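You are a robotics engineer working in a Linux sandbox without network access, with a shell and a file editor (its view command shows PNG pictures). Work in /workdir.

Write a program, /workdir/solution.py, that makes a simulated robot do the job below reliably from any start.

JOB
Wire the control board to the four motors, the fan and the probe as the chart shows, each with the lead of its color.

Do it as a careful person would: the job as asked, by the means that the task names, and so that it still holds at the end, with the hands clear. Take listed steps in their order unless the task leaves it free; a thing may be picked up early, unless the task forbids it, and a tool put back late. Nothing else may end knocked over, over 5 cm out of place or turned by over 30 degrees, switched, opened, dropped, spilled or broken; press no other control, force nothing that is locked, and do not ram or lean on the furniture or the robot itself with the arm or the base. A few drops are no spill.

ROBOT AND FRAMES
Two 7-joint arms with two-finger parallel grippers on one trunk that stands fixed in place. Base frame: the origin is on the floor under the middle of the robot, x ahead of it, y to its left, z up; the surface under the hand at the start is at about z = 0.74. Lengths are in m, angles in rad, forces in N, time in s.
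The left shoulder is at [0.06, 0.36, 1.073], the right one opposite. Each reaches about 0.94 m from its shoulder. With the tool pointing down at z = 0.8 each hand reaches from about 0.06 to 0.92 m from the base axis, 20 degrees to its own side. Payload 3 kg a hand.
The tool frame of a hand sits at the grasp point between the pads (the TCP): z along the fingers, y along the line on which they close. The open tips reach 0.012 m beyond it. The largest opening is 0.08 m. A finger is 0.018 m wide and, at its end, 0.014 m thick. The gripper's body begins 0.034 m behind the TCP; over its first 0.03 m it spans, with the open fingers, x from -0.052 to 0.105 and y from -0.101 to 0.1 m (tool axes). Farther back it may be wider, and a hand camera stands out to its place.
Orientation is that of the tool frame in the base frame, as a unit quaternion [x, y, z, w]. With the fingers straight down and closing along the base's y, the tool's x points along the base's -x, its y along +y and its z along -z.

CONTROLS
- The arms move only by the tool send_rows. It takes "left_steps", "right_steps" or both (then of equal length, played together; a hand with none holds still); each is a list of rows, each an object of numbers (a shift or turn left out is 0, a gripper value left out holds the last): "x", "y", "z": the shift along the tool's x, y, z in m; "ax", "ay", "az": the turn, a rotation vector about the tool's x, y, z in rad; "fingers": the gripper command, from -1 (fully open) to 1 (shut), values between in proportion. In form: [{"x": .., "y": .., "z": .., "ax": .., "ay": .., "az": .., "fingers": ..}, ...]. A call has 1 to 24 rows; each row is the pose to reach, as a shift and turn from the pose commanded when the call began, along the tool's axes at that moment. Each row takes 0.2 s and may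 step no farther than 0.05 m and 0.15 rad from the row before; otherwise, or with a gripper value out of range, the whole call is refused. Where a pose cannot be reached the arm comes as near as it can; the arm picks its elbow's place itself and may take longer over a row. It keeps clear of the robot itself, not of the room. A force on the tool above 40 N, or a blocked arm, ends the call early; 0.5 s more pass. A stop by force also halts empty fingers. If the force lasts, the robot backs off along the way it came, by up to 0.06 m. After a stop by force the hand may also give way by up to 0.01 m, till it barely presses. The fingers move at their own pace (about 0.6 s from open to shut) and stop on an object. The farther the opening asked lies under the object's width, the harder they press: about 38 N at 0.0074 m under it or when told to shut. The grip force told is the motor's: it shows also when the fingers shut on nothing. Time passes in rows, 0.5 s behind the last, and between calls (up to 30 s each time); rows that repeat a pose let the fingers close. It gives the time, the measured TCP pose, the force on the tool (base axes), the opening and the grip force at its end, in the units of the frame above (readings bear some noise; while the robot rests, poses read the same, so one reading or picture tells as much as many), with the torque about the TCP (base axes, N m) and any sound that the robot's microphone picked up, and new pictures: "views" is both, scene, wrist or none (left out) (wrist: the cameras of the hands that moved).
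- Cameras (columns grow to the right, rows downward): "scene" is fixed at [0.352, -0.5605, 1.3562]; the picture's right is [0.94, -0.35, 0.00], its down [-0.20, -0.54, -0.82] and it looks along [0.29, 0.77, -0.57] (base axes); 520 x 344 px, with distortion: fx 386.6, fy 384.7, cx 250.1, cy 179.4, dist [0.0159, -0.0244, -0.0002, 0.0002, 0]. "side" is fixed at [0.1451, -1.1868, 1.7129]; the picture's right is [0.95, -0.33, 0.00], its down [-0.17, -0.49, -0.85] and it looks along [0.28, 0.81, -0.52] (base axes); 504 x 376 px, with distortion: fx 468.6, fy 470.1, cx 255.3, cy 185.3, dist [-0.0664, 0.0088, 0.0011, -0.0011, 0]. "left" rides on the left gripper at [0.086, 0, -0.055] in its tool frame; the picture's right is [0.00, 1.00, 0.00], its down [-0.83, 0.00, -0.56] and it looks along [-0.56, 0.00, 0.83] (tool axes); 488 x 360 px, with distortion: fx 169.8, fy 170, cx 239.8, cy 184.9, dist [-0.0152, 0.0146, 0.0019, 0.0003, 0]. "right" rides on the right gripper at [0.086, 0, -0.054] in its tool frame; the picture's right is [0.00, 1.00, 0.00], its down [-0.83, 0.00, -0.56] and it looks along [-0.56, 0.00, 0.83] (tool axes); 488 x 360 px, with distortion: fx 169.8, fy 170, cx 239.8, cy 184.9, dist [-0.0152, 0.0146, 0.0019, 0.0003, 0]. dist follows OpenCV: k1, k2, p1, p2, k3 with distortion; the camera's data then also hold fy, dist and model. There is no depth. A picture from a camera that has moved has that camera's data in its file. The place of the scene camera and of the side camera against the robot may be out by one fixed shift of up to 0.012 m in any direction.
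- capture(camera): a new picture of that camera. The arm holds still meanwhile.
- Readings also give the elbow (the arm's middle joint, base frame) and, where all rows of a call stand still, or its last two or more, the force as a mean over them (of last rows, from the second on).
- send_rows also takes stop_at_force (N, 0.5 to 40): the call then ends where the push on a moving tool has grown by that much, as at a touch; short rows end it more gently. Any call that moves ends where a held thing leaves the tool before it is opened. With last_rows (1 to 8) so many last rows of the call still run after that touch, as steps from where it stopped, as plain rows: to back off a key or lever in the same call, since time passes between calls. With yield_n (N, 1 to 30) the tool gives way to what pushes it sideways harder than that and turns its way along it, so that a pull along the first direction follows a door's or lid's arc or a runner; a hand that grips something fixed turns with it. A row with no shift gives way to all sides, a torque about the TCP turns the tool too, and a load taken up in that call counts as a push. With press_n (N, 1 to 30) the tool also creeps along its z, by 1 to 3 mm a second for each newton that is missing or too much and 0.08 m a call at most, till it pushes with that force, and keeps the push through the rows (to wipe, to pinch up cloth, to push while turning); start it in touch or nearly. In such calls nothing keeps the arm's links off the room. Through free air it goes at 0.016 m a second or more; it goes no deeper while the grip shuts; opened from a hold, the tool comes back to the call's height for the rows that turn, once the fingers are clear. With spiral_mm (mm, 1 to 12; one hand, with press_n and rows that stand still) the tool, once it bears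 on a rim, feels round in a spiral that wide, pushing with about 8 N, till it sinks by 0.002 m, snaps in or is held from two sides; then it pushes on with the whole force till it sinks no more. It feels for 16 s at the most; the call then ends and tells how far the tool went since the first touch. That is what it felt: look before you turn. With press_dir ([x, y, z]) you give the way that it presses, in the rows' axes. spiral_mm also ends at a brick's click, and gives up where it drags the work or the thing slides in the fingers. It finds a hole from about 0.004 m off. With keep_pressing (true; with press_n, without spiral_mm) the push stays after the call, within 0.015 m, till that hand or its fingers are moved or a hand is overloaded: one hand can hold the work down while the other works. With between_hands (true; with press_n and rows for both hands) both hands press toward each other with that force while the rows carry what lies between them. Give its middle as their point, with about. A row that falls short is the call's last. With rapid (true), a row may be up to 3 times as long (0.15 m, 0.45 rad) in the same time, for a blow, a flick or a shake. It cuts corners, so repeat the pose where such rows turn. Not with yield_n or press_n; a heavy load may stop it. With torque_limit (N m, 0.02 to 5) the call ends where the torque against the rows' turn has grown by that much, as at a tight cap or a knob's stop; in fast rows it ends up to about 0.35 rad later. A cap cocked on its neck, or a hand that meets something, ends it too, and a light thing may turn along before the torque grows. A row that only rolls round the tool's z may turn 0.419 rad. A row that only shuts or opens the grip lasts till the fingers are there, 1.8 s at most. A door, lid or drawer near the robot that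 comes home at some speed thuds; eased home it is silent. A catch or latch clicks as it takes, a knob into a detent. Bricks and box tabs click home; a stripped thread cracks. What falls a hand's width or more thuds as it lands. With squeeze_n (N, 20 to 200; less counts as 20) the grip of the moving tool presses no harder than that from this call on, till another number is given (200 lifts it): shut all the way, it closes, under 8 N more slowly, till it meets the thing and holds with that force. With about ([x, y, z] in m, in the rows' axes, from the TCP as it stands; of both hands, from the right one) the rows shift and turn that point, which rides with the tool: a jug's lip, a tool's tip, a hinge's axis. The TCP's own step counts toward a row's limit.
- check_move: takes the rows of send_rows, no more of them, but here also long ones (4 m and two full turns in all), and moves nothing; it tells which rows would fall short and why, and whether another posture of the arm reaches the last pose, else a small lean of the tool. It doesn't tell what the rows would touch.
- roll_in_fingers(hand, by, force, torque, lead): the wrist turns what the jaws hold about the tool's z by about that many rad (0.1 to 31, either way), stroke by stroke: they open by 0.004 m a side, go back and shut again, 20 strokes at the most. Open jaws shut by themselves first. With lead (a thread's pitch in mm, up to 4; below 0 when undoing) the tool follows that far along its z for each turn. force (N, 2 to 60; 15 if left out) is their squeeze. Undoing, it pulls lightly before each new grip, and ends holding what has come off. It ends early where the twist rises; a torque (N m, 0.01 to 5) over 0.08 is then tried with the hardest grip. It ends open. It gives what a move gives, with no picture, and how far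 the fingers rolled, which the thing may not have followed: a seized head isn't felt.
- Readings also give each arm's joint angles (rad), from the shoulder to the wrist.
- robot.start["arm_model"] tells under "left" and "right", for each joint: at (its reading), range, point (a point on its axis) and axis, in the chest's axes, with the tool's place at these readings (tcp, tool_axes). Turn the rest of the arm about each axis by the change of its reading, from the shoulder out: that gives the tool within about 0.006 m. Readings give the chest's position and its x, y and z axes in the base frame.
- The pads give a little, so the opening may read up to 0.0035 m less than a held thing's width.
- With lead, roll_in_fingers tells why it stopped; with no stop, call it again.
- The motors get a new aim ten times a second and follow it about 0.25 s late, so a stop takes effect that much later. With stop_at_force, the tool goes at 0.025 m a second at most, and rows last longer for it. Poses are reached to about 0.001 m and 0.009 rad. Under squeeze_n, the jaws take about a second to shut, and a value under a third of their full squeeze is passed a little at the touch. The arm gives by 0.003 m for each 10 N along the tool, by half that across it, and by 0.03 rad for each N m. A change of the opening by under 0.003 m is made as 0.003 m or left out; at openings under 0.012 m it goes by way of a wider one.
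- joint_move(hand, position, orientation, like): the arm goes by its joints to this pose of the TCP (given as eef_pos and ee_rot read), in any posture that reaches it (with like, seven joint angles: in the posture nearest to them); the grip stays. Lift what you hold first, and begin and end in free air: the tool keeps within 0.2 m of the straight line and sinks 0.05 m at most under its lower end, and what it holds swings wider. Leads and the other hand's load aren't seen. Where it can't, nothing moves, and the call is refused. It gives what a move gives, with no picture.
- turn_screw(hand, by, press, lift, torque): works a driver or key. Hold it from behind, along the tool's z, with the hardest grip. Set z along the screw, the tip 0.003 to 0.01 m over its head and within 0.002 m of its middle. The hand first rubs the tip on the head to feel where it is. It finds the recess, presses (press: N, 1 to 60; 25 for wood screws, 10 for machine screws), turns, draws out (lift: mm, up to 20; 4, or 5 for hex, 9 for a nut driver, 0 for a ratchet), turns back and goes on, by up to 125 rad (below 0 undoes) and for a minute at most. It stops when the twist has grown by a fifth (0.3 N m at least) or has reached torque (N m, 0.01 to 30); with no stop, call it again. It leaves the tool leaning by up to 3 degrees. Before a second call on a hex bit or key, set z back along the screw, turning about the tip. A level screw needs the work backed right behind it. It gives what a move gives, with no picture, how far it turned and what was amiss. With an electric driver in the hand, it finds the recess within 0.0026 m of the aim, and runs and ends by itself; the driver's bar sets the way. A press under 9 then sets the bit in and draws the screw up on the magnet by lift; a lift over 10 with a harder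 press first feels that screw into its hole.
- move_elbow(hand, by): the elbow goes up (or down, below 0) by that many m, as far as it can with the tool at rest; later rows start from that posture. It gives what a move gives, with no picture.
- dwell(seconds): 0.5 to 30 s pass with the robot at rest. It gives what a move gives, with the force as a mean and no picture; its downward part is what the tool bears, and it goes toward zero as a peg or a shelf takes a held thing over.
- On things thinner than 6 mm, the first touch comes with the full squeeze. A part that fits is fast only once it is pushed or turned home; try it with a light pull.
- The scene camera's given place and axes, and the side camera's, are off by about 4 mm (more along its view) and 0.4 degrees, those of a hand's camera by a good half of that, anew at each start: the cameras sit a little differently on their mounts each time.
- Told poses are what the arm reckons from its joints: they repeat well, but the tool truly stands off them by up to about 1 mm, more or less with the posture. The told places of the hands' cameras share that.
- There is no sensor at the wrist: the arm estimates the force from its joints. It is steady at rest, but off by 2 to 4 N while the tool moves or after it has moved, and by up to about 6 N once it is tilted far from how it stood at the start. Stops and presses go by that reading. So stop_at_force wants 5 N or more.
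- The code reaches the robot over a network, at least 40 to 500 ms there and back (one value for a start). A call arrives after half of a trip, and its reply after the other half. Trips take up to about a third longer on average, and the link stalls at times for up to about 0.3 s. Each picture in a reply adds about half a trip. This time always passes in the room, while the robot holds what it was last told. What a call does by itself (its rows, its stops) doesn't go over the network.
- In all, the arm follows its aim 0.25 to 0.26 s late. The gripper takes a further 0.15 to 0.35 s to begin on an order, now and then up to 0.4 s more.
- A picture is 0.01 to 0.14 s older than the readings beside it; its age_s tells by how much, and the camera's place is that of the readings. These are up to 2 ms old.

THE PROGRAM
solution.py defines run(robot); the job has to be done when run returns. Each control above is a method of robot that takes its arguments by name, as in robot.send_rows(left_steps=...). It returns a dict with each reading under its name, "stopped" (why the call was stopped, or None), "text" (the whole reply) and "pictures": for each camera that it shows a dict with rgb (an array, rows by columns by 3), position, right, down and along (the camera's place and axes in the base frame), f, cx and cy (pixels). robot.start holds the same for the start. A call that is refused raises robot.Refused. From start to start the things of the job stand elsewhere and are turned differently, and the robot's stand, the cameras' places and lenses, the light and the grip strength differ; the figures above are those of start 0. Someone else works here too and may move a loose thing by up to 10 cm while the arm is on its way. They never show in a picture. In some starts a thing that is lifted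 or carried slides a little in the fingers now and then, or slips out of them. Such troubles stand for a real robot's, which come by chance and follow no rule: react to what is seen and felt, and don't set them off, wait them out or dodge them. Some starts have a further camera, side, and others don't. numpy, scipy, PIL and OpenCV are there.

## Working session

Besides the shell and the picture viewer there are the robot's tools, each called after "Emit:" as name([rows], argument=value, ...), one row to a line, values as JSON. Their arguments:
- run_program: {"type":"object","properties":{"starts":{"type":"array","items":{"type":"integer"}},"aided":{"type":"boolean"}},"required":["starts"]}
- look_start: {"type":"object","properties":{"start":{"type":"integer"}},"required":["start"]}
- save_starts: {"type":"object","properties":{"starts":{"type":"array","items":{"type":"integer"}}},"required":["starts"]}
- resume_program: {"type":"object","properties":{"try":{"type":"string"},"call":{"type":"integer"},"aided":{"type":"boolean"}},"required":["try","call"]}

Start 0 reads:
time: 0.0
left_eef_pos: [0.4785, 0.4415, 1.0864]
left_ee_rot: [0.001, 1.0, 0.0, 0.0]
left_force: [0.0, 0.0, 0.0]
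left_ft_torque: [0.0, 0.0, 0.0]
left_finger_gap: 0.08
left_finger_force: 0.0
left_joint angles: [-0.218, -0.38, 0.023, 2.429, 0.009, 1.093, -0.201]
left_elbow: [0.021, 0.3492, 1.397]
right_eef_pos: [0.5263, -0.1003, 1.0635]
right_ee_rot: [0.001, 1.0, 0.0, 0.0]
right_force: [0.0, 0.0, 0.0]
right_ft_torque: [0.0, 0.0, 0.0]
right_finger_gap: 0.08
right_finger_force: 0.1
right_joint angles: [0.387, -0.033, 0.12, 2.129, 0.005, 1.045, 0.506]
right_elbow: [0.122, -0.3239, 1.3921]
chest position: [-0.0, -0.0001, 1.0732]
chest axes: [[1.0, 0.0, 0.0], [0.0, 1.0, 0.0], [0.0, 0.0, 1.0]]
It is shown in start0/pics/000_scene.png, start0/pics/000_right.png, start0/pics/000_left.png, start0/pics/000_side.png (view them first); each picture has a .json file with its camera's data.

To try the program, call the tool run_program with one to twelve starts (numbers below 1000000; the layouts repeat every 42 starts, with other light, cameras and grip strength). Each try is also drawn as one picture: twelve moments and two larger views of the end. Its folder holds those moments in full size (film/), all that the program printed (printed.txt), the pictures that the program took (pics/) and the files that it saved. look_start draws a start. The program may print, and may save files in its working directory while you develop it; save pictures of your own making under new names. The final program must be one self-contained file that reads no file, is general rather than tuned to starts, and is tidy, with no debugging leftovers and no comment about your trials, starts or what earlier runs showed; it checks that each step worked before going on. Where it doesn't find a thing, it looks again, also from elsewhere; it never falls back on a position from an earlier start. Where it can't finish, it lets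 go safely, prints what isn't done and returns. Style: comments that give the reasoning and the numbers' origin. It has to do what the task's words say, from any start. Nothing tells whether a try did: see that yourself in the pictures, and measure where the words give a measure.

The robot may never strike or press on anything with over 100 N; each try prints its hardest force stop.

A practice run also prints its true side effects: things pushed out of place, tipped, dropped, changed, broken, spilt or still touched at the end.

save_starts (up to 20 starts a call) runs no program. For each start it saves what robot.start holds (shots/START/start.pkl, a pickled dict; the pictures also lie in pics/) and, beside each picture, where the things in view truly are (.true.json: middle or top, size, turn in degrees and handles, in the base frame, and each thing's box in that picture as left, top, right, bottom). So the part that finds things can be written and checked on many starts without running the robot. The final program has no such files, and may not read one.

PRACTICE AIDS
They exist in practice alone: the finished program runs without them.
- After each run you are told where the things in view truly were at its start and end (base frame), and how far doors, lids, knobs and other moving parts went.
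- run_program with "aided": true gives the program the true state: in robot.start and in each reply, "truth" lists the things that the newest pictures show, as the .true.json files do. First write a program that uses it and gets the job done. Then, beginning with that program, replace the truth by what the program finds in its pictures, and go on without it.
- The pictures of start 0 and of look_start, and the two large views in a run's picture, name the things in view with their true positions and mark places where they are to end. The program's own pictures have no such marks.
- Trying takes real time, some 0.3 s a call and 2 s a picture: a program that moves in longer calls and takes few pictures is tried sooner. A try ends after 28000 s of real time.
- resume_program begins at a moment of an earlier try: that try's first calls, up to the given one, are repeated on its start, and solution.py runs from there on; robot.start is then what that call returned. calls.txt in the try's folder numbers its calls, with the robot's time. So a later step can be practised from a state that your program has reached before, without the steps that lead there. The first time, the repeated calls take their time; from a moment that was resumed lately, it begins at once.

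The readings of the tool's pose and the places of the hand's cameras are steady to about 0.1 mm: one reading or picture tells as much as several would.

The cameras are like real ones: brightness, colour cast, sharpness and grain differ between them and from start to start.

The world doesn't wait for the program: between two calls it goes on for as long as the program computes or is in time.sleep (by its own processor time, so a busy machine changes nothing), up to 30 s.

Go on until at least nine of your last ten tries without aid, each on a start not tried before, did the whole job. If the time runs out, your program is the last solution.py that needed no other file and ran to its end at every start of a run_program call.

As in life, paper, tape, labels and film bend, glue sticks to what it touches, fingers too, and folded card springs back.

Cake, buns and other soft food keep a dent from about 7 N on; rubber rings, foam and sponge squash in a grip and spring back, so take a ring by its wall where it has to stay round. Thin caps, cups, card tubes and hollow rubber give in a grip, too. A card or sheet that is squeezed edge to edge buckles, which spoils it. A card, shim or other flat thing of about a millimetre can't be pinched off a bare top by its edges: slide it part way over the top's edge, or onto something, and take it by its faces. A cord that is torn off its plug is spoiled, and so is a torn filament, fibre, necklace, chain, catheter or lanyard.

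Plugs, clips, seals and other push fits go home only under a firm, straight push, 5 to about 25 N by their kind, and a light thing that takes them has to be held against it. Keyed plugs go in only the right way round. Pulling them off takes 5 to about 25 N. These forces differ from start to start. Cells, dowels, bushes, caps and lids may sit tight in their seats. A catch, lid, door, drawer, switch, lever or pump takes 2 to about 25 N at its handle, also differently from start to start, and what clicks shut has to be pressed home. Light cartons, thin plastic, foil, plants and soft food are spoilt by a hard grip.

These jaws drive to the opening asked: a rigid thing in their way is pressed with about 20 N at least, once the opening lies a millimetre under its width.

```bash
cd /workdir; ls -laR . | head -60; nproc; free -g; python3 -c "import cv2, numpy, scipy; print(cv2.__version__, numpy.__version__, scipy.__version__)"; for f in start0/pics/*.json; do echo $f; cat $f; echo; done
```

```text
.:
total 16
drwxr-xr-x  4 agent agent 4096 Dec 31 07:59 .
drwxr-xr-x 22 root  root  4096 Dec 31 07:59 ..
drwxr-xr-x  2 agent agent 4096 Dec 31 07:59 pics
drwxr-xr-x  3 agent agent 4096 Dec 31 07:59 start0

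./pics:
total 8
drwxr-xr-x 2 agent agent 4096 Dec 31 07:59 .
drwxr-xr-x 4 agent agent 4096 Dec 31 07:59 ..

./start0:
total 12
drwxr-xr-x 3 agent agent 4096 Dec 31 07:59 .
drwxr-xr-x 4 agent agent 4096 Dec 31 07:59 ..
drwxr-xr-x 2 agent agent 4096 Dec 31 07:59 pics

./start0/pics:
total 1088
drwxr-xr-x 2 agent agent   4096 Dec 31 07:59 .
drwxr-xr-x 3 agent agent   4096 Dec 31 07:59 ..
-rw-r--r-- 1 agent agent    269 Jan  1  1970 000_left.json
-rw-r--r-- 1 agent agent 257355 Jan  1  1970 000_left.png
-rw-r--r-- 1 agent agent    275 Jan  1  1970 000_right.json
-rw-r--r-- 1 agent agent 258941 Jan  1  1970 000_right.png
-rw-r--r-- 1 agent agent    276 Jan  1  1970 000_scene.json
-rw-r--r-- 1 agent agent 271770 Jan  1  1970 000_scene.png
-rw-r--r-- 1 agent agent    278 Jan  1  1970 000_side.json
-rw-r--r-- 1 agent agent 294047 Jan  1  1970 000_side.png
2
               total        used        free      shared  buff/cache   available
Mem:               3           0           3           0           0           3
Swap:              0           0           0
4.12.0 2.3.5 1.16.1
start0/pics/000_left.json
{"position": [0.3928, 0.4419, 1.1406], "right": [0.0011, 1.0, 0.0], "down": [0.827, -0.0009, 0.5622], "along": [0.5622, -0.0006, -0.827], "f": 169.8, "cx": 239.8, "cy": 184.9, "fy": 170.0, "dist": [-0.0152, 0.0146, 0.0019, 0.0003, 0], "model": "radial", "age_s": 0.024}
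start0/pics/000_right.json
{"position": [0.4406, -0.1008, 1.1175], "right": [0.0006, 1.0, 0.0001], "down": [0.8267, -0.0005, 0.5626], "along": [0.5626, -0.0003, -0.8267], "f": 169.8, "cx": 239.8, "cy": 184.9, "fy": 170.0, "dist": [-0.0152, 0.0146, 0.0019, 0.0003, 0], "model": "radial", "age_s": 0.015}
start0/pics/000_scene.json
{"position": [0.352, -0.5605, 1.3562], "right": [0.936, -0.3519, 0.0], "down": [-0.2017, -0.5366, -0.8194], "along": [0.2884, 0.7669, -0.5733], "f": 386.6, "cx": 250.1, "cy": 179.4, "fy": 384.7, "dist": [0.0159, -0.0244, -0.0002, 0.0002, 0], "model": "radial", "age_s": 0.085}
start0/pics/000_side.json
{"position": [0.1451, -1.1868, 1.7129], "right": [0.9457, -0.3252, 0.0], "down": [-0.1697, -0.4934, -0.8531], "along": [0.2774, 0.8067, -0.5218], "f": 468.6, "cx": 255.3, "cy": 185.3, "fy": 470.1, "dist": [-0.0664, 0.0088, 0.0011, -0.0011, 0], "model": "radial", "age_s": 0.099}
```

View /workdir/start0/pics/000_scene.png

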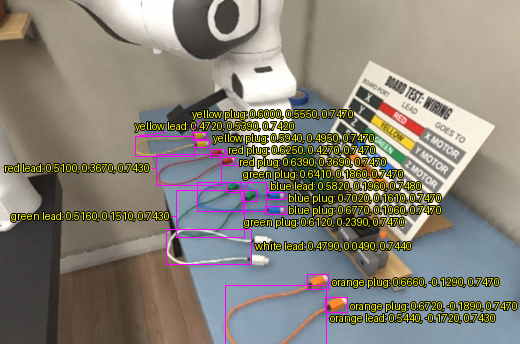

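View /workdir/start0/pics/000_right.png

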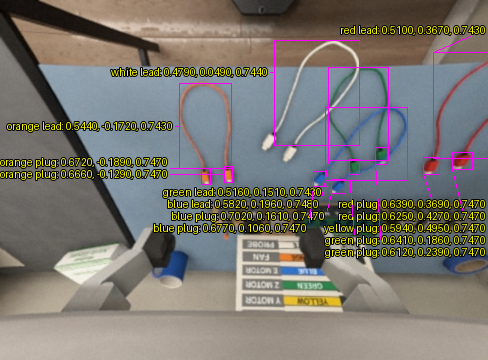

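View /workdir/start0/pics/000_left.png

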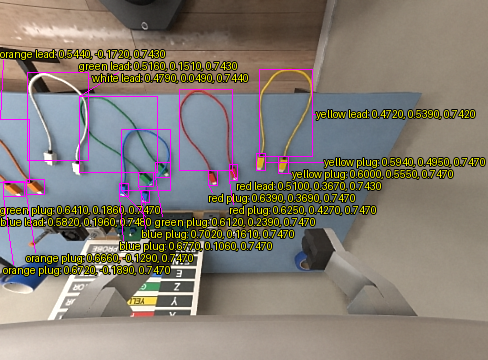

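View /workdir/start0/pics/000_side.png

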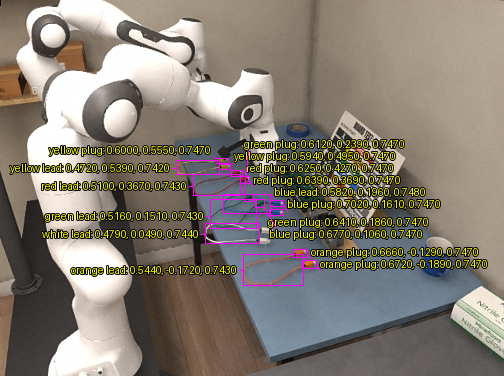

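Emit:
save_starts(starts=[0,1,2,3,4,5,6,7,8,9,10,11,12,13,14,15,16,17,18,19])

```text
shots/0: start.pkl, pics/000_scene.true.json, pics/000_right.true.json, pics/000_left.true.json, pics/000_side.true.json
shots/1: start.pkl, pics/000_scene.true.json, pics/000_right.true.json, pics/000_left.true.json, pics/000_side.true.json
shots/2: start.pkl, pics/000_scene.true.json, pics/000_right.true.json, pics/000_left.true.json, pics/000_side.true.json
shots/3: start.pkl, pics/000_scene.true.json, pics/000_right.true.json, pics/000_left.true.json, pics/000_side.true.json
shots/4: start.pkl, pics/000_scene.true.json, pics/000_right.true.json, pics/000_left.true.json, pics/000_side.true.json
shots/5: start.pkl, pics/000_scene.true.json, pics/000_right.true.json, pics/000_left.true.json, pics/000_side.true.json
shots/6: start.pkl, pics/000_scene.true.json, pics/000_right.true.json, pics/000_left.true.json, pics/000_side.true.json
shots/7: start.pkl, pics/000_scene.true.json, pics/000_right.true.json, pics/000_left.true.json, pics/000_side.true.json
shots/8: start.pkl, pics/000_scene.true.json, pics/000_right.true.json, pics/000_left.true.json, pics/000_side.true.json
shots/9: start.pkl, pics/000_scene.true.json, pics/000_right.true.json, pics/000_left.true.json, pics/000_side.true.json
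shots/10: start.pkl, pics/000_scene.true.json, pics/000_right.true.json, pics/000_left.true.json, pics/000_side.true.json
shots/11: start.pkl, pics/000_scene.true.json, pics/000_right.true.json, pics/000_left.true.json, pics/000_side.true.json
shots/12: start.pkl, pics/000_scene.true.json, pics/000_right.true.json, pics/000_left.true.json, pics/000_side.true.json
shots/13: start.pkl, pics/000_scene.true.json, pics/000_right.true.json, pics/000_left.true.json, pics/000_side.true.json
shots/14: start.pkl, pics/000_scene.true.json, pics/000_right.true.json, pics/000_left.true.json, pics/000_side.true.json
shots/15: start.pkl, pics/000_scene.true.json, pics/000_right.true.json, pics/000_left.true.json, pics/000_side.true.json
shots/16: start.pkl, pics/000_scene.true.json, pics/000_right.true.json, pics/000_left.true.json, pics/000_side.true.json
shots/17: start.pkl, pics/000_scene.true.json, pics/000_right.true.json, pics/000_left.true.json, pics/000_side.true.json
shots/18: start.pkl, pics/000_scene.true.json, pics/000_right.true.json, pics/000_left.true.json, pics/000_side.true.json
shots/19: start.pkl, pics/000_scene.true.json, pics/000_right.true.json, pics/000_left.true.json, pics/000_side.true.json
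```

```bash
cd /workdir; ls shots/0 shots/0/pics; for f in shots/0/pics/*.true.json; do echo $f; cat $f; echo; done; python3 -c "
import pickle
d=pickle.load(open('shots/0/start.pkl','rb'))
for k,v in d.items():
    if k=='pictures':
        for c,p in v.items(): print(c,{a:(b if a!='rgb' else b.shape) for a,b in p.items()})
    else: print(k,repr(v))
"
```

```text
shots/0:
pics
start.pkl

shots/0/pics:
000_left.json
000_left.png
000_left.true.json
000_right.json
000_right.png
000_right.true.json
000_scene.json
000_scene.png
000_scene.true.json
000_side.json
000_side.png
000_side.true.json
shots/0/pics/000_left.true.json
{"time_s": 0.0, "things": [{"name": "red lead", "centre": [0.51, 0.367, 0.743], "corners": [[0.439, 0.387, 0.742], [0.453, 0.317, 0.742], [0.616, 0.363, 0.747], [0.601, 0.421, 0.747]], "top_z": 0.747, "box": [179, 89, 232, 170]}, {"name": "red plug", "centre": [0.639, 0.369, 0.747], "size": [0.016, 0.014, 0.037], "yaw": -76.0, "tilt": 90, "foot_top_z": [0.74, 0.754], "box": [208, 170, 217, 185]}, {"name": "red plug", "centre": [0.625, 0.427, 0.747], "size": [0.016, 0.014, 0.037], "yaw": -76.0, "tilt": 90, "foot_top_z": [0.74, 0.754], "box": [229, 164, 237, 180]}, {"name": "yellow lead", "centre": [0.472, 0.539, 0.742], "corners": [[0.401, 0.513, 0.74], [0.569, 0.498, 0.747], [0.576, 0.558, 0.747], [0.41, 0.587, 0.741]], "top_z": 0.747, "box": [259, 69, 312, 156]}, {"name": "yellow plug", "centre": [0.594, 0.495, 0.747], "size": [0.016, 0.014, 0.037], "yaw": -96.0, "tilt": 90, "foot_top_z": [0.74, 0.754], "box": [256, 153, 265, 170]}, {"name": "yellow plug", "centre": [0.6, 0.555, 0.747], "size": [0.016, 0.014, 0.037], "yaw": -96.0, "tilt": 90, "foot_top_z": [0.74, 0.754], "box": [278, 156, 288, 173]}, {"name": "green lead", "centre": [0.516, 0.151, 0.743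], "corners": [[0.438, 0.144, 0.742], [0.487, 0.087, 0.742], [0.62, 0.175, 0.747], [0.591, 0.227, 0.747]], "top_z": 0.747, "box": [79, 96, 157, 172]}, {"name": "green plug", "centre": [0.641, 0.186, 0.747], "size": [0.016, 0.014, 0.037], "yaw": -61.0, "tilt": 90, "foot_top_z": [0.74, 0.754], "box": [138, 172, 153, 186]}, {"name": "green plug", "centre": [0.612, 0.239, 0.747], "size": [0.016, 0.014, 0.037], "yaw": -61.0, "tilt": 90, "foot_top_z": [0.74, 0.754], "box": [155, 162, 170, 177]}, {"name": "blue lead", "centre": [0.582, 0.196, 0.748], "corners": [[0.508, 0.191, 0.747], [0.655, 0.116, 0.747], [0.679, 0.171, 0.747], [0.541, 0.261, 0.743]], "top_z": 0.759, "box": [121, 129, 170, 190]}, {"name": "blue plug", "centre": [0.702, 0.161, 0.747], "size": [0.016, 0.014, 0.037], "yaw": -114.0, "tilt": 90, "foot_top_z": [0.74, 0.754], "box": [141, 190, 149, 202]}, {"name": "blue plug", "centre": [0.677, 0.106, 0.747], "size": [0.016, 0.014, 0.037], "yaw": -114.0, "tilt": 90, "foot_top_z": [0.74, 0.754], "box": [119, 183, 128, 196]}, {"name": "orange lead", "centre": [0.544, -0.172, 0.743], "corners": [[0.474, -0.139, 0.742], [0.477, -0.209, 0.742], [0.648, -0.191, 0.747], [0.642, -0.132, 0.747]], "top_z": 0.747, "box": [-22, 119, 29, 182]}, {"name": "orange plug", "centre": [0.666, -0.129, 0.747], "size": [0.016, 0.014, 0.037], "yaw": -84.0, "tilt": 90, "foot_top_z": [0.74, 0.754], "box": [26, 179, 44, 194]}, {"name": "orange plug", "centre": [0.672, -0.189, 0.747], "size": [0.016, 0.014, 0.037], "yaw": -84.0, "tilt": 90, "foot_top_z": [0.74, 0.754], "box": [3, 181, 24, 196]}, {"name": "white lead", "centre": [0.479, 0.049, 0.744], "corners": [[0.402, 0.051, 0.741], [0.555, -0.024, 0.747], [0.583, 0.026, 0.747], [0.434, 0.114, 0.746]], "top_z": 0.747, "box": [27, 72, 88, 160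]}]}
shots/0/pics/000_right.true.json
{"time_s": 0.0, "things": [{"name": "red lead", "centre": [0.51, 0.367, 0.743], "corners": [[0.439, 0.387, 0.742], [0.453, 0.317, 0.742], [0.616, 0.363, 0.747], [0.601, 0.421, 0.747]], "top_z": 0.747, "box": [433, 52, 508, 158]}, {"name": "red plug", "centre": [0.639, 0.369, 0.747], "size": [0.016, 0.014, 0.037], "yaw": -76.0, "tilt": 90, "foot_top_z": [0.74, 0.754], "box": [423, 157, 439, 174]}, {"name": "red plug", "centre": [0.625, 0.427, 0.747], "size": [0.016, 0.014, 0.037], "yaw": -76.0, "tilt": 90, "foot_top_z": [0.74, 0.754], "box": [452, 152, 472, 169]}, {"name": "yellow lead", "centre": [0.472, 0.539, 0.742], "corners": [[0.401, 0.513, 0.74], [0.569, 0.498, 0.747], [0.576, 0.558, 0.747], [0.41, 0.587, 0.741]], "top_z": 0.747}, {"name": "yellow plug", "centre": [0.594, 0.495, 0.747], "size": [0.016, 0.014, 0.037], "yaw": -96.0, "tilt": 90, "foot_top_z": [0.74, 0.754], "box": [494, 146, 502, 157]}, {"name": "yellow plug", "centre": [0.6, 0.555, 0.747], "size": [0.016, 0.014, 0.037], "yaw": -96.0, "tilt": 90, "foot_top_z": [0.74, 0.754]}, {"name": "green lead", "centre": [0.516, 0.151, 0.743], "corners": [[0.438, 0.144, 0.742], [0.487, 0.087, 0.742], [0.62, 0.175, 0.747], [0.591, 0.227, 0.747]], "top_z": 0.747, "box": [328, 67, 388, 160]}, {"name": "green plug", "centre": [0.641, 0.186, 0.747], "size": [0.016, 0.014, 0.037], "yaw": -61.0, "tilt": 90, "foot_top_z": [0.74, 0.754], "box": [349, 159, 359, 174]}, {"name": "green plug", "centre": [0.612, 0.239, 0.747], "size": [0.016, 0.014, 0.037], "yaw": -61.0, "tilt": 90, "foot_top_z": [0.74, 0.754], "box": [375, 147, 387, 164]}, {"name": "blue lead", "centre": [0.582, 0.196, 0.748], "corners": [[0.508, 0.191, 0.747], [0.655, 0.116, 0.747], [0.679, 0.171, 0.747], [0.541, 0.261, 0.743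]], "top_z": 0.759, "box": [325, 107, 407, 180]}, {"name": "blue plug", "centre": [0.702, 0.161, 0.747], "size": [0.016, 0.014, 0.037], "yaw": -114.0, "tilt": 90, "foot_top_z": [0.74, 0.754], "box": [331, 179, 345, 193]}, {"name": "blue plug", "centre": [0.677, 0.106, 0.747], "size": [0.016, 0.014, 0.037], "yaw": -114.0, "tilt": 90, "foot_top_z": [0.74, 0.754], "box": [313, 171, 327, 186]}, {"name": "orange lead", "centre": [0.544, -0.172, 0.743], "corners": [[0.474, -0.139, 0.742], [0.477, -0.209, 0.742], [0.648, -0.191, 0.747], [0.642, -0.132, 0.747]], "top_z": 0.747, "box": [179, 83, 231, 168]}, {"name": "orange plug", "centre": [0.666, -0.129, 0.747], "size": [0.016, 0.014, 0.037], "yaw": -84.0, "tilt": 90, "foot_top_z": [0.74, 0.754], "box": [224, 166, 232, 182]}, {"name": "orange plug", "centre": [0.672, -0.189, 0.747], "size": [0.016, 0.014, 0.037], "yaw": -84.0, "tilt": 90, "foot_top_z": [0.74, 0.754], "box": [201, 168, 210, 184]}, {"name": "white lead", "centre": [0.479, 0.049, 0.744], "corners": [[0.402, 0.051, 0.741], [0.555, -0.024, 0.747], [0.583, 0.026, 0.747], [0.434, 0.114, 0.746]], "top_z": 0.747, "box": [274, 40, 359, 145]}]}
shots/0/pics/000_scene.true.json
{"time_s": 0.0, "things": [{"name": "red lead", "centre": [0.51, 0.367, 0.743], "corners": [[0.439, 0.387, 0.742], [0.453, 0.317, 0.742], [0.616, 0.363, 0.747], [0.601, 0.421, 0.747]], "top_z": 0.747, "box": [156, 154, 221, 185]}, {"name": "red plug", "centre": [0.639, 0.369, 0.747], "size": [0.016, 0.014, 0.037], "yaw": -76.0, "tilt": 90, "foot_top_z": [0.74, 0.754], "box": [221, 157, 235, 165]}, {"name": "red plug", "centre": [0.625, 0.427, 0.747], "size": [0.016, 0.014, 0.037], "yaw": -76.0, "tilt": 90, "foot_top_z": [0.74, 0.754], "box": [210, 149, 224, 157]}, {"name": "yellow lead", "centre": [0.472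, 0.539, 0.742], "corners": [[0.401, 0.513, 0.74], [0.569, 0.498, 0.747], [0.576, 0.558, 0.747], [0.41, 0.587, 0.741]], "top_z": 0.747, "box": [135, 136, 194, 156]}, {"name": "yellow plug", "centre": [0.594, 0.495, 0.747], "size": [0.016, 0.014, 0.037], "yaw": -96.0, "tilt": 90, "foot_top_z": [0.74, 0.754], "box": [194, 140, 209, 147]}, {"name": "yellow plug", "centre": [0.6, 0.555, 0.747], "size": [0.016, 0.014, 0.037], "yaw": -96.0, "tilt": 90, "foot_top_z": [0.74, 0.754], "box": [192, 132, 206, 139]}, {"name": "green lead", "centre": [0.516, 0.151, 0.743], "corners": [[0.438, 0.144, 0.742], [0.487, 0.087, 0.742], [0.62, 0.175, 0.747], [0.591, 0.227, 0.747]], "top_z": 0.747, "box": [176, 190, 244, 237]}, {"name": "green plug", "centre": [0.641, 0.186, 0.747], "size": [0.016, 0.014, 0.037], "yaw": -61.0, "tilt": 90, "foot_top_z": [0.74, 0.754], "box": [243, 190, 257, 201]}, {"name": "green plug", "centre": [0.612, 0.239, 0.747], "size": [0.016, 0.014, 0.037], "yaw": -61.0, "tilt": 90, "foot_top_z": [0.74, 0.754], "box": [227, 182, 240, 192]}, {"name": "blue lead", "centre": [0.582, 0.196, 0.748], "corners": [[0.508, 0.191, 0.747], [0.655, 0.116, 0.747], [0.679, 0.171, 0.747], [0.541, 0.261, 0.743]], "top_z": 0.759, "box": [197, 182, 266, 211]}, {"name": "blue plug", "centre": [0.702, 0.161, 0.747], "size": [0.016, 0.014, 0.037], "yaw": -114.0, "tilt": 90, "foot_top_z": [0.74, 0.754], "box": [266, 192, 284, 199]}, {"name": "blue plug", "centre": [0.677, 0.106, 0.747], "size": [0.016, 0.014, 0.037], "yaw": -114.0, "tilt": 90, "foot_top_z": [0.74, 0.754], "box": [265, 206, 284, 214]}, {"name": "orange lead", "centre": [0.544, -0.172, 0.743], "corners": [[0.474, -0.139, 0.742], [0.477, -0.209, 0.742], [0.648, -0.191, 0.747], [0.642, -0.132, 0.747]], "top_z": 0.747, "box": [225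, 285, 326, 351]}, {"name": "orange plug", "centre": [0.666, -0.129, 0.747], "size": [0.016, 0.014, 0.037], "yaw": -84.0, "tilt": 90, "foot_top_z": [0.74, 0.754], "box": [307, 274, 328, 289]}, {"name": "orange plug", "centre": [0.672, -0.189, 0.747], "size": [0.016, 0.014, 0.037], "yaw": -84.0, "tilt": 90, "foot_top_z": [0.74, 0.754], "box": [325, 297, 347, 312]}, {"name": "white lead", "centre": [0.479, 0.049, 0.744], "corners": [[0.402, 0.051, 0.741], [0.555, -0.024, 0.747], [0.583, 0.026, 0.747], [0.434, 0.114, 0.746]], "top_z": 0.747, "box": [166, 229, 251, 264]}]}
shots/0/pics/000_side.true.json
{"time_s": 0.0, "things": [{"name": "red lead", "centre": [0.51, 0.367, 0.743], "corners": [[0.439, 0.387, 0.742], [0.453, 0.317, 0.742], [0.616, 0.363, 0.747], [0.601, 0.421, 0.747]], "top_z": 0.747, "box": [193, 174, 240, 195]}, {"name": "red plug", "centre": [0.639, 0.369, 0.747], "size": [0.016, 0.014, 0.037], "yaw": -76.0, "tilt": 90, "foot_top_z": [0.74, 0.754], "box": [240, 176, 249, 183]}, {"name": "red plug", "centre": [0.625, 0.427, 0.747], "size": [0.016, 0.014, 0.037], "yaw": -76.0, "tilt": 90, "foot_top_z": [0.74, 0.754], "box": [231, 170, 242, 176]}, {"name": "yellow lead", "centre": [0.472, 0.539, 0.742], "corners": [[0.401, 0.513, 0.74], [0.569, 0.498, 0.747], [0.576, 0.558, 0.747], [0.41, 0.587, 0.741]], "top_z": 0.747, "box": [176, 160, 219, 174]}, {"name": "yellow plug", "centre": [0.594, 0.495, 0.747], "size": [0.016, 0.014, 0.037], "yaw": -96.0, "tilt": 90, "foot_top_z": [0.74, 0.754], "box": [219, 164, 230, 169]}, {"name": "yellow plug", "centre": [0.6, 0.555, 0.747], "size": [0.016, 0.014, 0.037], "yaw": -96.0, "tilt": 90, "foot_top_z": [0.74, 0.754], "box": [217, 158, 228, 163]}, {"name": "green lead", "centre": [0.516, 0.151, 0.743], "corners": [[0.438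, 0.144, 0.742], [0.487, 0.087, 0.742], [0.62, 0.175, 0.747], [0.591, 0.227, 0.747]], "top_z": 0.747, "box": [210, 199, 256, 228]}, {"name": "green plug", "centre": [0.641, 0.186, 0.747], "size": [0.016, 0.014, 0.037], "yaw": -61.0, "tilt": 90, "foot_top_z": [0.74, 0.754], "box": [255, 199, 264, 207]}, {"name": "green plug", "centre": [0.612, 0.239, 0.747], "size": [0.016, 0.014, 0.037], "yaw": -61.0, "tilt": 90, "foot_top_z": [0.74, 0.754], "box": [244, 194, 253, 201]}, {"name": "blue lead", "centre": [0.582, 0.196, 0.748], "corners": [[0.508, 0.191, 0.747], [0.655, 0.116, 0.747], [0.679, 0.171, 0.747], [0.541, 0.261, 0.743]], "top_z": 0.759, "box": [223, 194, 270, 213]}, {"name": "blue plug", "centre": [0.702, 0.161, 0.747], "size": [0.016, 0.014, 0.037], "yaw": -114.0, "tilt": 90, "foot_top_z": [0.74, 0.754], "box": [270, 200, 283, 206]}, {"name": "blue plug", "centre": [0.677, 0.106, 0.747], "size": [0.016, 0.014, 0.037], "yaw": -114.0, "tilt": 90, "foot_top_z": [0.74, 0.754], "box": [269, 209, 283, 215]}, {"name": "orange lead", "centre": [0.544, -0.172, 0.743], "corners": [[0.474, -0.139, 0.742], [0.477, -0.209, 0.742], [0.648, -0.191, 0.747], [0.642, -0.132, 0.747]], "top_z": 0.747, "box": [243, 254, 303, 285]}, {"name": "orange plug", "centre": [0.666, -0.129, 0.747], "size": [0.016, 0.014, 0.037], "yaw": -84.0, "tilt": 90, "foot_top_z": [0.74, 0.754], "box": [293, 249, 307, 257]}, {"name": "orange plug", "centre": [0.672, -0.189, 0.747], "size": [0.016, 0.014, 0.037], "yaw": -84.0, "tilt": 90, "foot_top_z": [0.74, 0.754], "box": [302, 260, 316, 268]}, {"name": "white lead", "centre": [0.479, 0.049, 0.744], "corners": [[0.402, 0.051, 0.741], [0.555, -0.024, 0.747], [0.583, 0.026, 0.747], [0.434, 0.114, 0.746]], "top_z": 0.747, "box": [205, 223, 259, 243]}]}
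stopped None
text 'time: 0.0\nleft_eef_pos: [0.4785, 0.4415, 1.0864]\nleft_ee_rot: [0.001, 1.0, 0.0, 0.0]\nleft_force: [0.0, 0.0, 0.0]\nleft_ft_torque: [0.0, 0.0, 0.0]\nleft_finger_gap: 0.08\nleft_finger_force: 0.0\nleft_joint angles: [-0.218, -0.38, 0.023, 2.429, 0.009, 1.093, -0.201]\nleft_elbow: [0.021, 0.3492, 1.397]\nright_eef_pos: [0.5263, -0.1003, 1.0635]\nright_ee_rot: [0.001, 1.0, 0.0, 0.0]\nright_force: [0.0, 0.0, 0.0]\nright_ft_torque: [0.0, 0.0, 0.0]\nright_finger_gap: 0.08\nright_finger_force: 0.1\nright_joint angles: [0.387, -0.033, 0.12, 2.129, 0.005, 1.045, 0.506]\nright_elbow: [0.122, -0.3239, 1.3921]\nchest position: [-0.0, -0.0001, 1.0732]\nchest axes: [[1.0, 0.0, 0.0], [0.0, 1.0, 0.0], [0.0, 0.0, 1.0]]'
time 0.0
left_eef_pos [0.4785, 0.4415, 1.0864]
left_ee_rot [0.001, 1.0, 0.0, 0.0]
left_force [0.0, 0.0, 0.0]
left_ft_torque [0.0, 0.0, 0.0]
left_finger_gap 0.08
left_finger_force 0.0
left_joint angles [-0.218, -0.38, 0.023, 2.429, 0.009, 1.093, -0.201]
left_elbow [0.021, 0.3492, 1.397]
right_eef_pos [0.5263, -0.1003, 1.0635]
right_ee_rot [0.001, 1.0, 0.0, 0.0]
right_force [0.0, 0.0, 0.0]
right_ft_torque [0.0, 0.0, 0.0]
right_finger_gap 0.08
right_finger_force 0.1
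right_joint angles [0.387, -0.033, 0.12, 2.129, 0.005, 1.045, 0.506]
right_elbow [0.122, -0.3239, 1.3921]
chest position [-0.0, -0.0001, 1.0732]
chest axes [[1.0, 0.0, 0.0], [0.0, 1.0, 0.0], [0.0, 0.0, 1.0]]
scene {'position': array([ 0.352 , -0.5605,  1.3562]), 'right': array([ 0.936 , -0.3519,  0.    ]), 'down': array([-0.2017, -0.5366, -0.8194]), 'along': array([ 0.2884,  0.7669, -0.5733]), 'f': 386.6, 'cx': 250.1, 'cy': 179.4, 'fy': 384.7, 'dist': array([ 0.0159, -0.0244, -0.0002,  0.0002,  0.    ]), 'model': 'radial', 'age_s': 0.085, 'rgb': (344, 520, 3)}
right {'position': array([ 0.4406, -0.1008,  1.1175]), 'right': array([6.e-04, 1.e+00, 1.e-04]), 'down': array([ 8.267e-01, -5.000e-04,  5.626e-01]), 'along': array([ 5.626e-01, -3.000e-04, -8.267e-01]), 'f': 169.8, 'cx': 239.8, 'cy': 184.9, 'fy': 170.0, 'dist': array([-0.0152,  0.0146,  0.0019,  0.0003,  0.    ]), 'model': 'radial', 'age_s': 0.015, 'rgb': (360, 488, 3)}
left {'position': array([0.3928, 0.4419, 1.1406]), 'right': array([0.0011, 1.    , 0.    ]), 'down': array([ 0.827 , -0.0009,  0.5622]), 'along': array([ 5.622e-01, -6.000e-04, -8.270e-01]), 'f': 169.8, 'cx': 239.8, 'cy': 184.9, 'fy': 170.0, 'dist': array([-0.0152,  0.0146,  0.0019,  0.0003,  0.    ]), 'model': 'radial', 'age_s': 0.024, 'rgb': (360, 488, 3)}
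side {'position': array([ 0.1451, -1.1868,  1.7129]), 'right': array([ 0.9457, -0.3252,  0.    ]), 'down': array([-0.1697, -0.4934, -0.8531]), 'along': array([ 0.2774,  0.8067, -0.5218]), 'f': 468.6, 'cx': 255.3, 'cy': 185.3, 'fy': 470.1, 'dist': array([-0.0664,  0.0088,  0.0011, -0.0011,  0.    ]), 'model': 'radial', 'age_s': 0.099, 'rgb': (376, 504, 3)}
arm_model {'left': {'at': [-0.21729, -0.37978, 0.02304, 2.42915, 0.00942, 1.09205, -0.20141], 'range': [[-2.86234, 2.86234], [-1.72788, 1.72788], [-2.86234, 2.86234], [0.10472, 3.03687], [-2.86234, 2.86234], [-0.57596, 3.12414], [-3.64774, 2.07694]], 'point': [[0.06, 0.36, 0.0], [0.06, 0.36, 0.0], [-0.0544, 0.3347, 0.2935], [0.0208, 0.3494, 0.3241], [0.3923, 0.424, 0.2204], [0.3923, 0.424, 0.2204], [0.4785, 0.4416, 0.1134]], 'axis': [[0.0, 0.0, -1.0], [-0.2156, 0.9765, 0.0], [0.362, 0.0799, -0.9288], [-0.1947, 0.9808, 0.0085], [-0.8699, -0.1767, 0.4606], [-0.199, 0.98, 0.0002], [-0.0001, -0.0002, 1.0]], 'slides': [False, False, False, False, False, False, False], 'tcp': [0.4785, 0.4416, 0.0134], 'tool_axes': [[-1.0, 0.0011, -0.0001], [0.0011, 1.0, 0.0002], [0.0001, 0.0002, -1.0]]}, 'right': {'at': [0.38746, -0.03351, 0.11973, 2.1293, 0.00471, 1.04493, 0.50562], 'range': [[-2.86234, 2.86234], [-1.72788, 1.72788], [-2.86234, 2.86234], [0.10472, 3.03687], [-2.86234, 2.86234], [-0.57596, 3.12414], [-3.64774, 2.07694]], 'point': [[0.06, -0.36, 0.0], [0.06, -0.36, 0.0], [0.0502, -0.364, 0.3158], [0.1223, -0.3239, 0.3186], [0.4491, -0.1429, 0.1974], [0.4491, -0.1429, 0.1974], [0.5262, -0.1003, 0.0905]], 'axis': [[0.0, 0.0, 1.0], [-0.3778, 0.9259, 0.0], [-0.031, -0.0127, 0.9994], [-0.4856, 0.8742, -0.004], [0.7573, 0.4184, -0.5013], [-0.4836, 0.8753, 0.0], [0.0007, 0.0004, -1.0]], 'slides': [False, False, False, False, False, False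, False], 'tcp': [0.5263, -0.1003, -0.0095], 'tool_axes': [[-1.0, 0.0009, -0.0007], [0.0009, 1.0, 0.0004], [0.0007, 0.0004, -1.0]]}}
```

Emit:
save_starts(starts=[20,21,22,23,24,25,26,27,28,29,30,31,32,33,34,35,36,37,38,39])

```text
shots/20: start.pkl, pics/000_scene.true.json, pics/000_right.true.json, pics/000_left.true.json, pics/000_side.true.json
shots/21: start.pkl, pics/000_scene.true.json, pics/000_right.true.json, pics/000_left.true.json, pics/000_side.true.json
shots/22: start.pkl, pics/000_scene.true.json, pics/000_right.true.json, pics/000_left.true.json, pics/000_side.true.json
shots/23: start.pkl, pics/000_scene.true.json, pics/000_right.true.json, pics/000_left.true.json, pics/000_side.true.json
shots/24: start.pkl, pics/000_scene.true.json, pics/000_right.true.json, pics/000_left.true.json, pics/000_side.true.json
shots/25: start.pkl, pics/000_scene.true.json, pics/000_right.true.json, pics/000_left.true.json, pics/000_side.true.json
shots/26: start.pkl, pics/000_scene.true.json, pics/000_right.true.json, pics/000_left.true.json, pics/000_side.true.json
shots/27: start.pkl, pics/000_scene.true.json, pics/000_right.true.json, pics/000_left.true.json, pics/000_side.true.json
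shots/28: start.pkl, pics/000_scene.true.json, pics/000_right.true.json, pics/000_left.true.json, pics/000_side.true.json
shots/29: start.pkl, pics/000_scene.true.json, pics/000_right.true.json, pics/000_left.true.json, pics/000_side.true.json
shots/30: start.pkl, pics/000_scene.true.json, pics/000_right.true.json, pics/000_left.true.json, pics/000_side.true.json
shots/31: start.pkl, pics/000_scene.true.json, pics/000_right.true.json, pics/000_left.true.json, pics/000_side.true.json
shots/32: start.pkl, pics/000_scene.true.json, pics/000_right.true.json, pics/000_left.true.json, pics/000_side.true.json
shots/33: start.pkl, pics/000_scene.true.json, pics/000_right.true.json, pics/000_left.true.json, pics/000_side.true.json
shots/34: start.pkl, pics/000_scene.true.json, pics/000_right.true.json, pics/000_left.true.json, pics/000_side.true.json
shots/35: start.pkl, pics/000_scene.true.json, pics/000_right.true.json, pics/000_left.true.json, pics/000_side.true.json
shots/36: start.pkl, pics/000_scene.true.json, pics/000_right.true.json, pics/000_left.true.json, pics/000_side.true.json
shots/37: start.pkl, pics/000_scene.true.json, pics/000_right.true.json, pics/000_left.true.json, pics/000_side.true.json
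shots/38: start.pkl, pics/000_scene.true.json, pics/000_right.true.json, pics/000_left.true.json, pics/000_side.true.json
shots/39: start.pkl, pics/000_scene.true.json, pics/000_right.true.json, pics/000_left.true.json, pics/000_side.true.json
```

```bash
cd /workdir; mkdir -p tmp; cat > mont.py <<'EOF'
import sys, cv2, numpy as np
def mont(files, out, cols=3, scale=1.0, labels=None, crop=None):
    ims=[]
    for i,f in enumerate(files):
        im=cv2.imread(f) if isinstance(f,str) else f.copy()
        if crop: im=im[crop[1]:crop[3],crop[0]:crop[2]]
        im=cv2.resize(im,None,fx=scale,fy=scale,interpolation=cv2.INTER_CUBIC)
        lab=labels[i] if labels else (f if isinstance(f,str) else str(i))
        cv2.putText(im,lab[-40:],(3,12),cv2.FONT_HERSHEY_SIMPLEX,0.4,(0,255,255),1)
        ims.append(im)
    h=max(i.shape[0] for i in ims); w=max(i.shape[1] for i in ims)
    rows=(len(ims)+cols-1)//cols
    M=np.zeros((rows*h,cols*w,3),np.uint8)
    for k,im in enumerate(ims):
        M[(k//cols)*h:(k//cols)*h+im.shape[0],(k%cols)*w:(k%cols)*w+im.shape[1]]=im
    cv2.imwrite(out,M)
if __name__=='__main__':
    mont(sys.argv[4:],sys.argv[1],int(sys.argv[2]),float(sys.argv[3]))
EOF
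python3 mont.py tmp/m.png 3 1.2 shots/{0,1,2,3,4,5,6,7,8}/pics/000_scene.png
```

```text
(no output)
```

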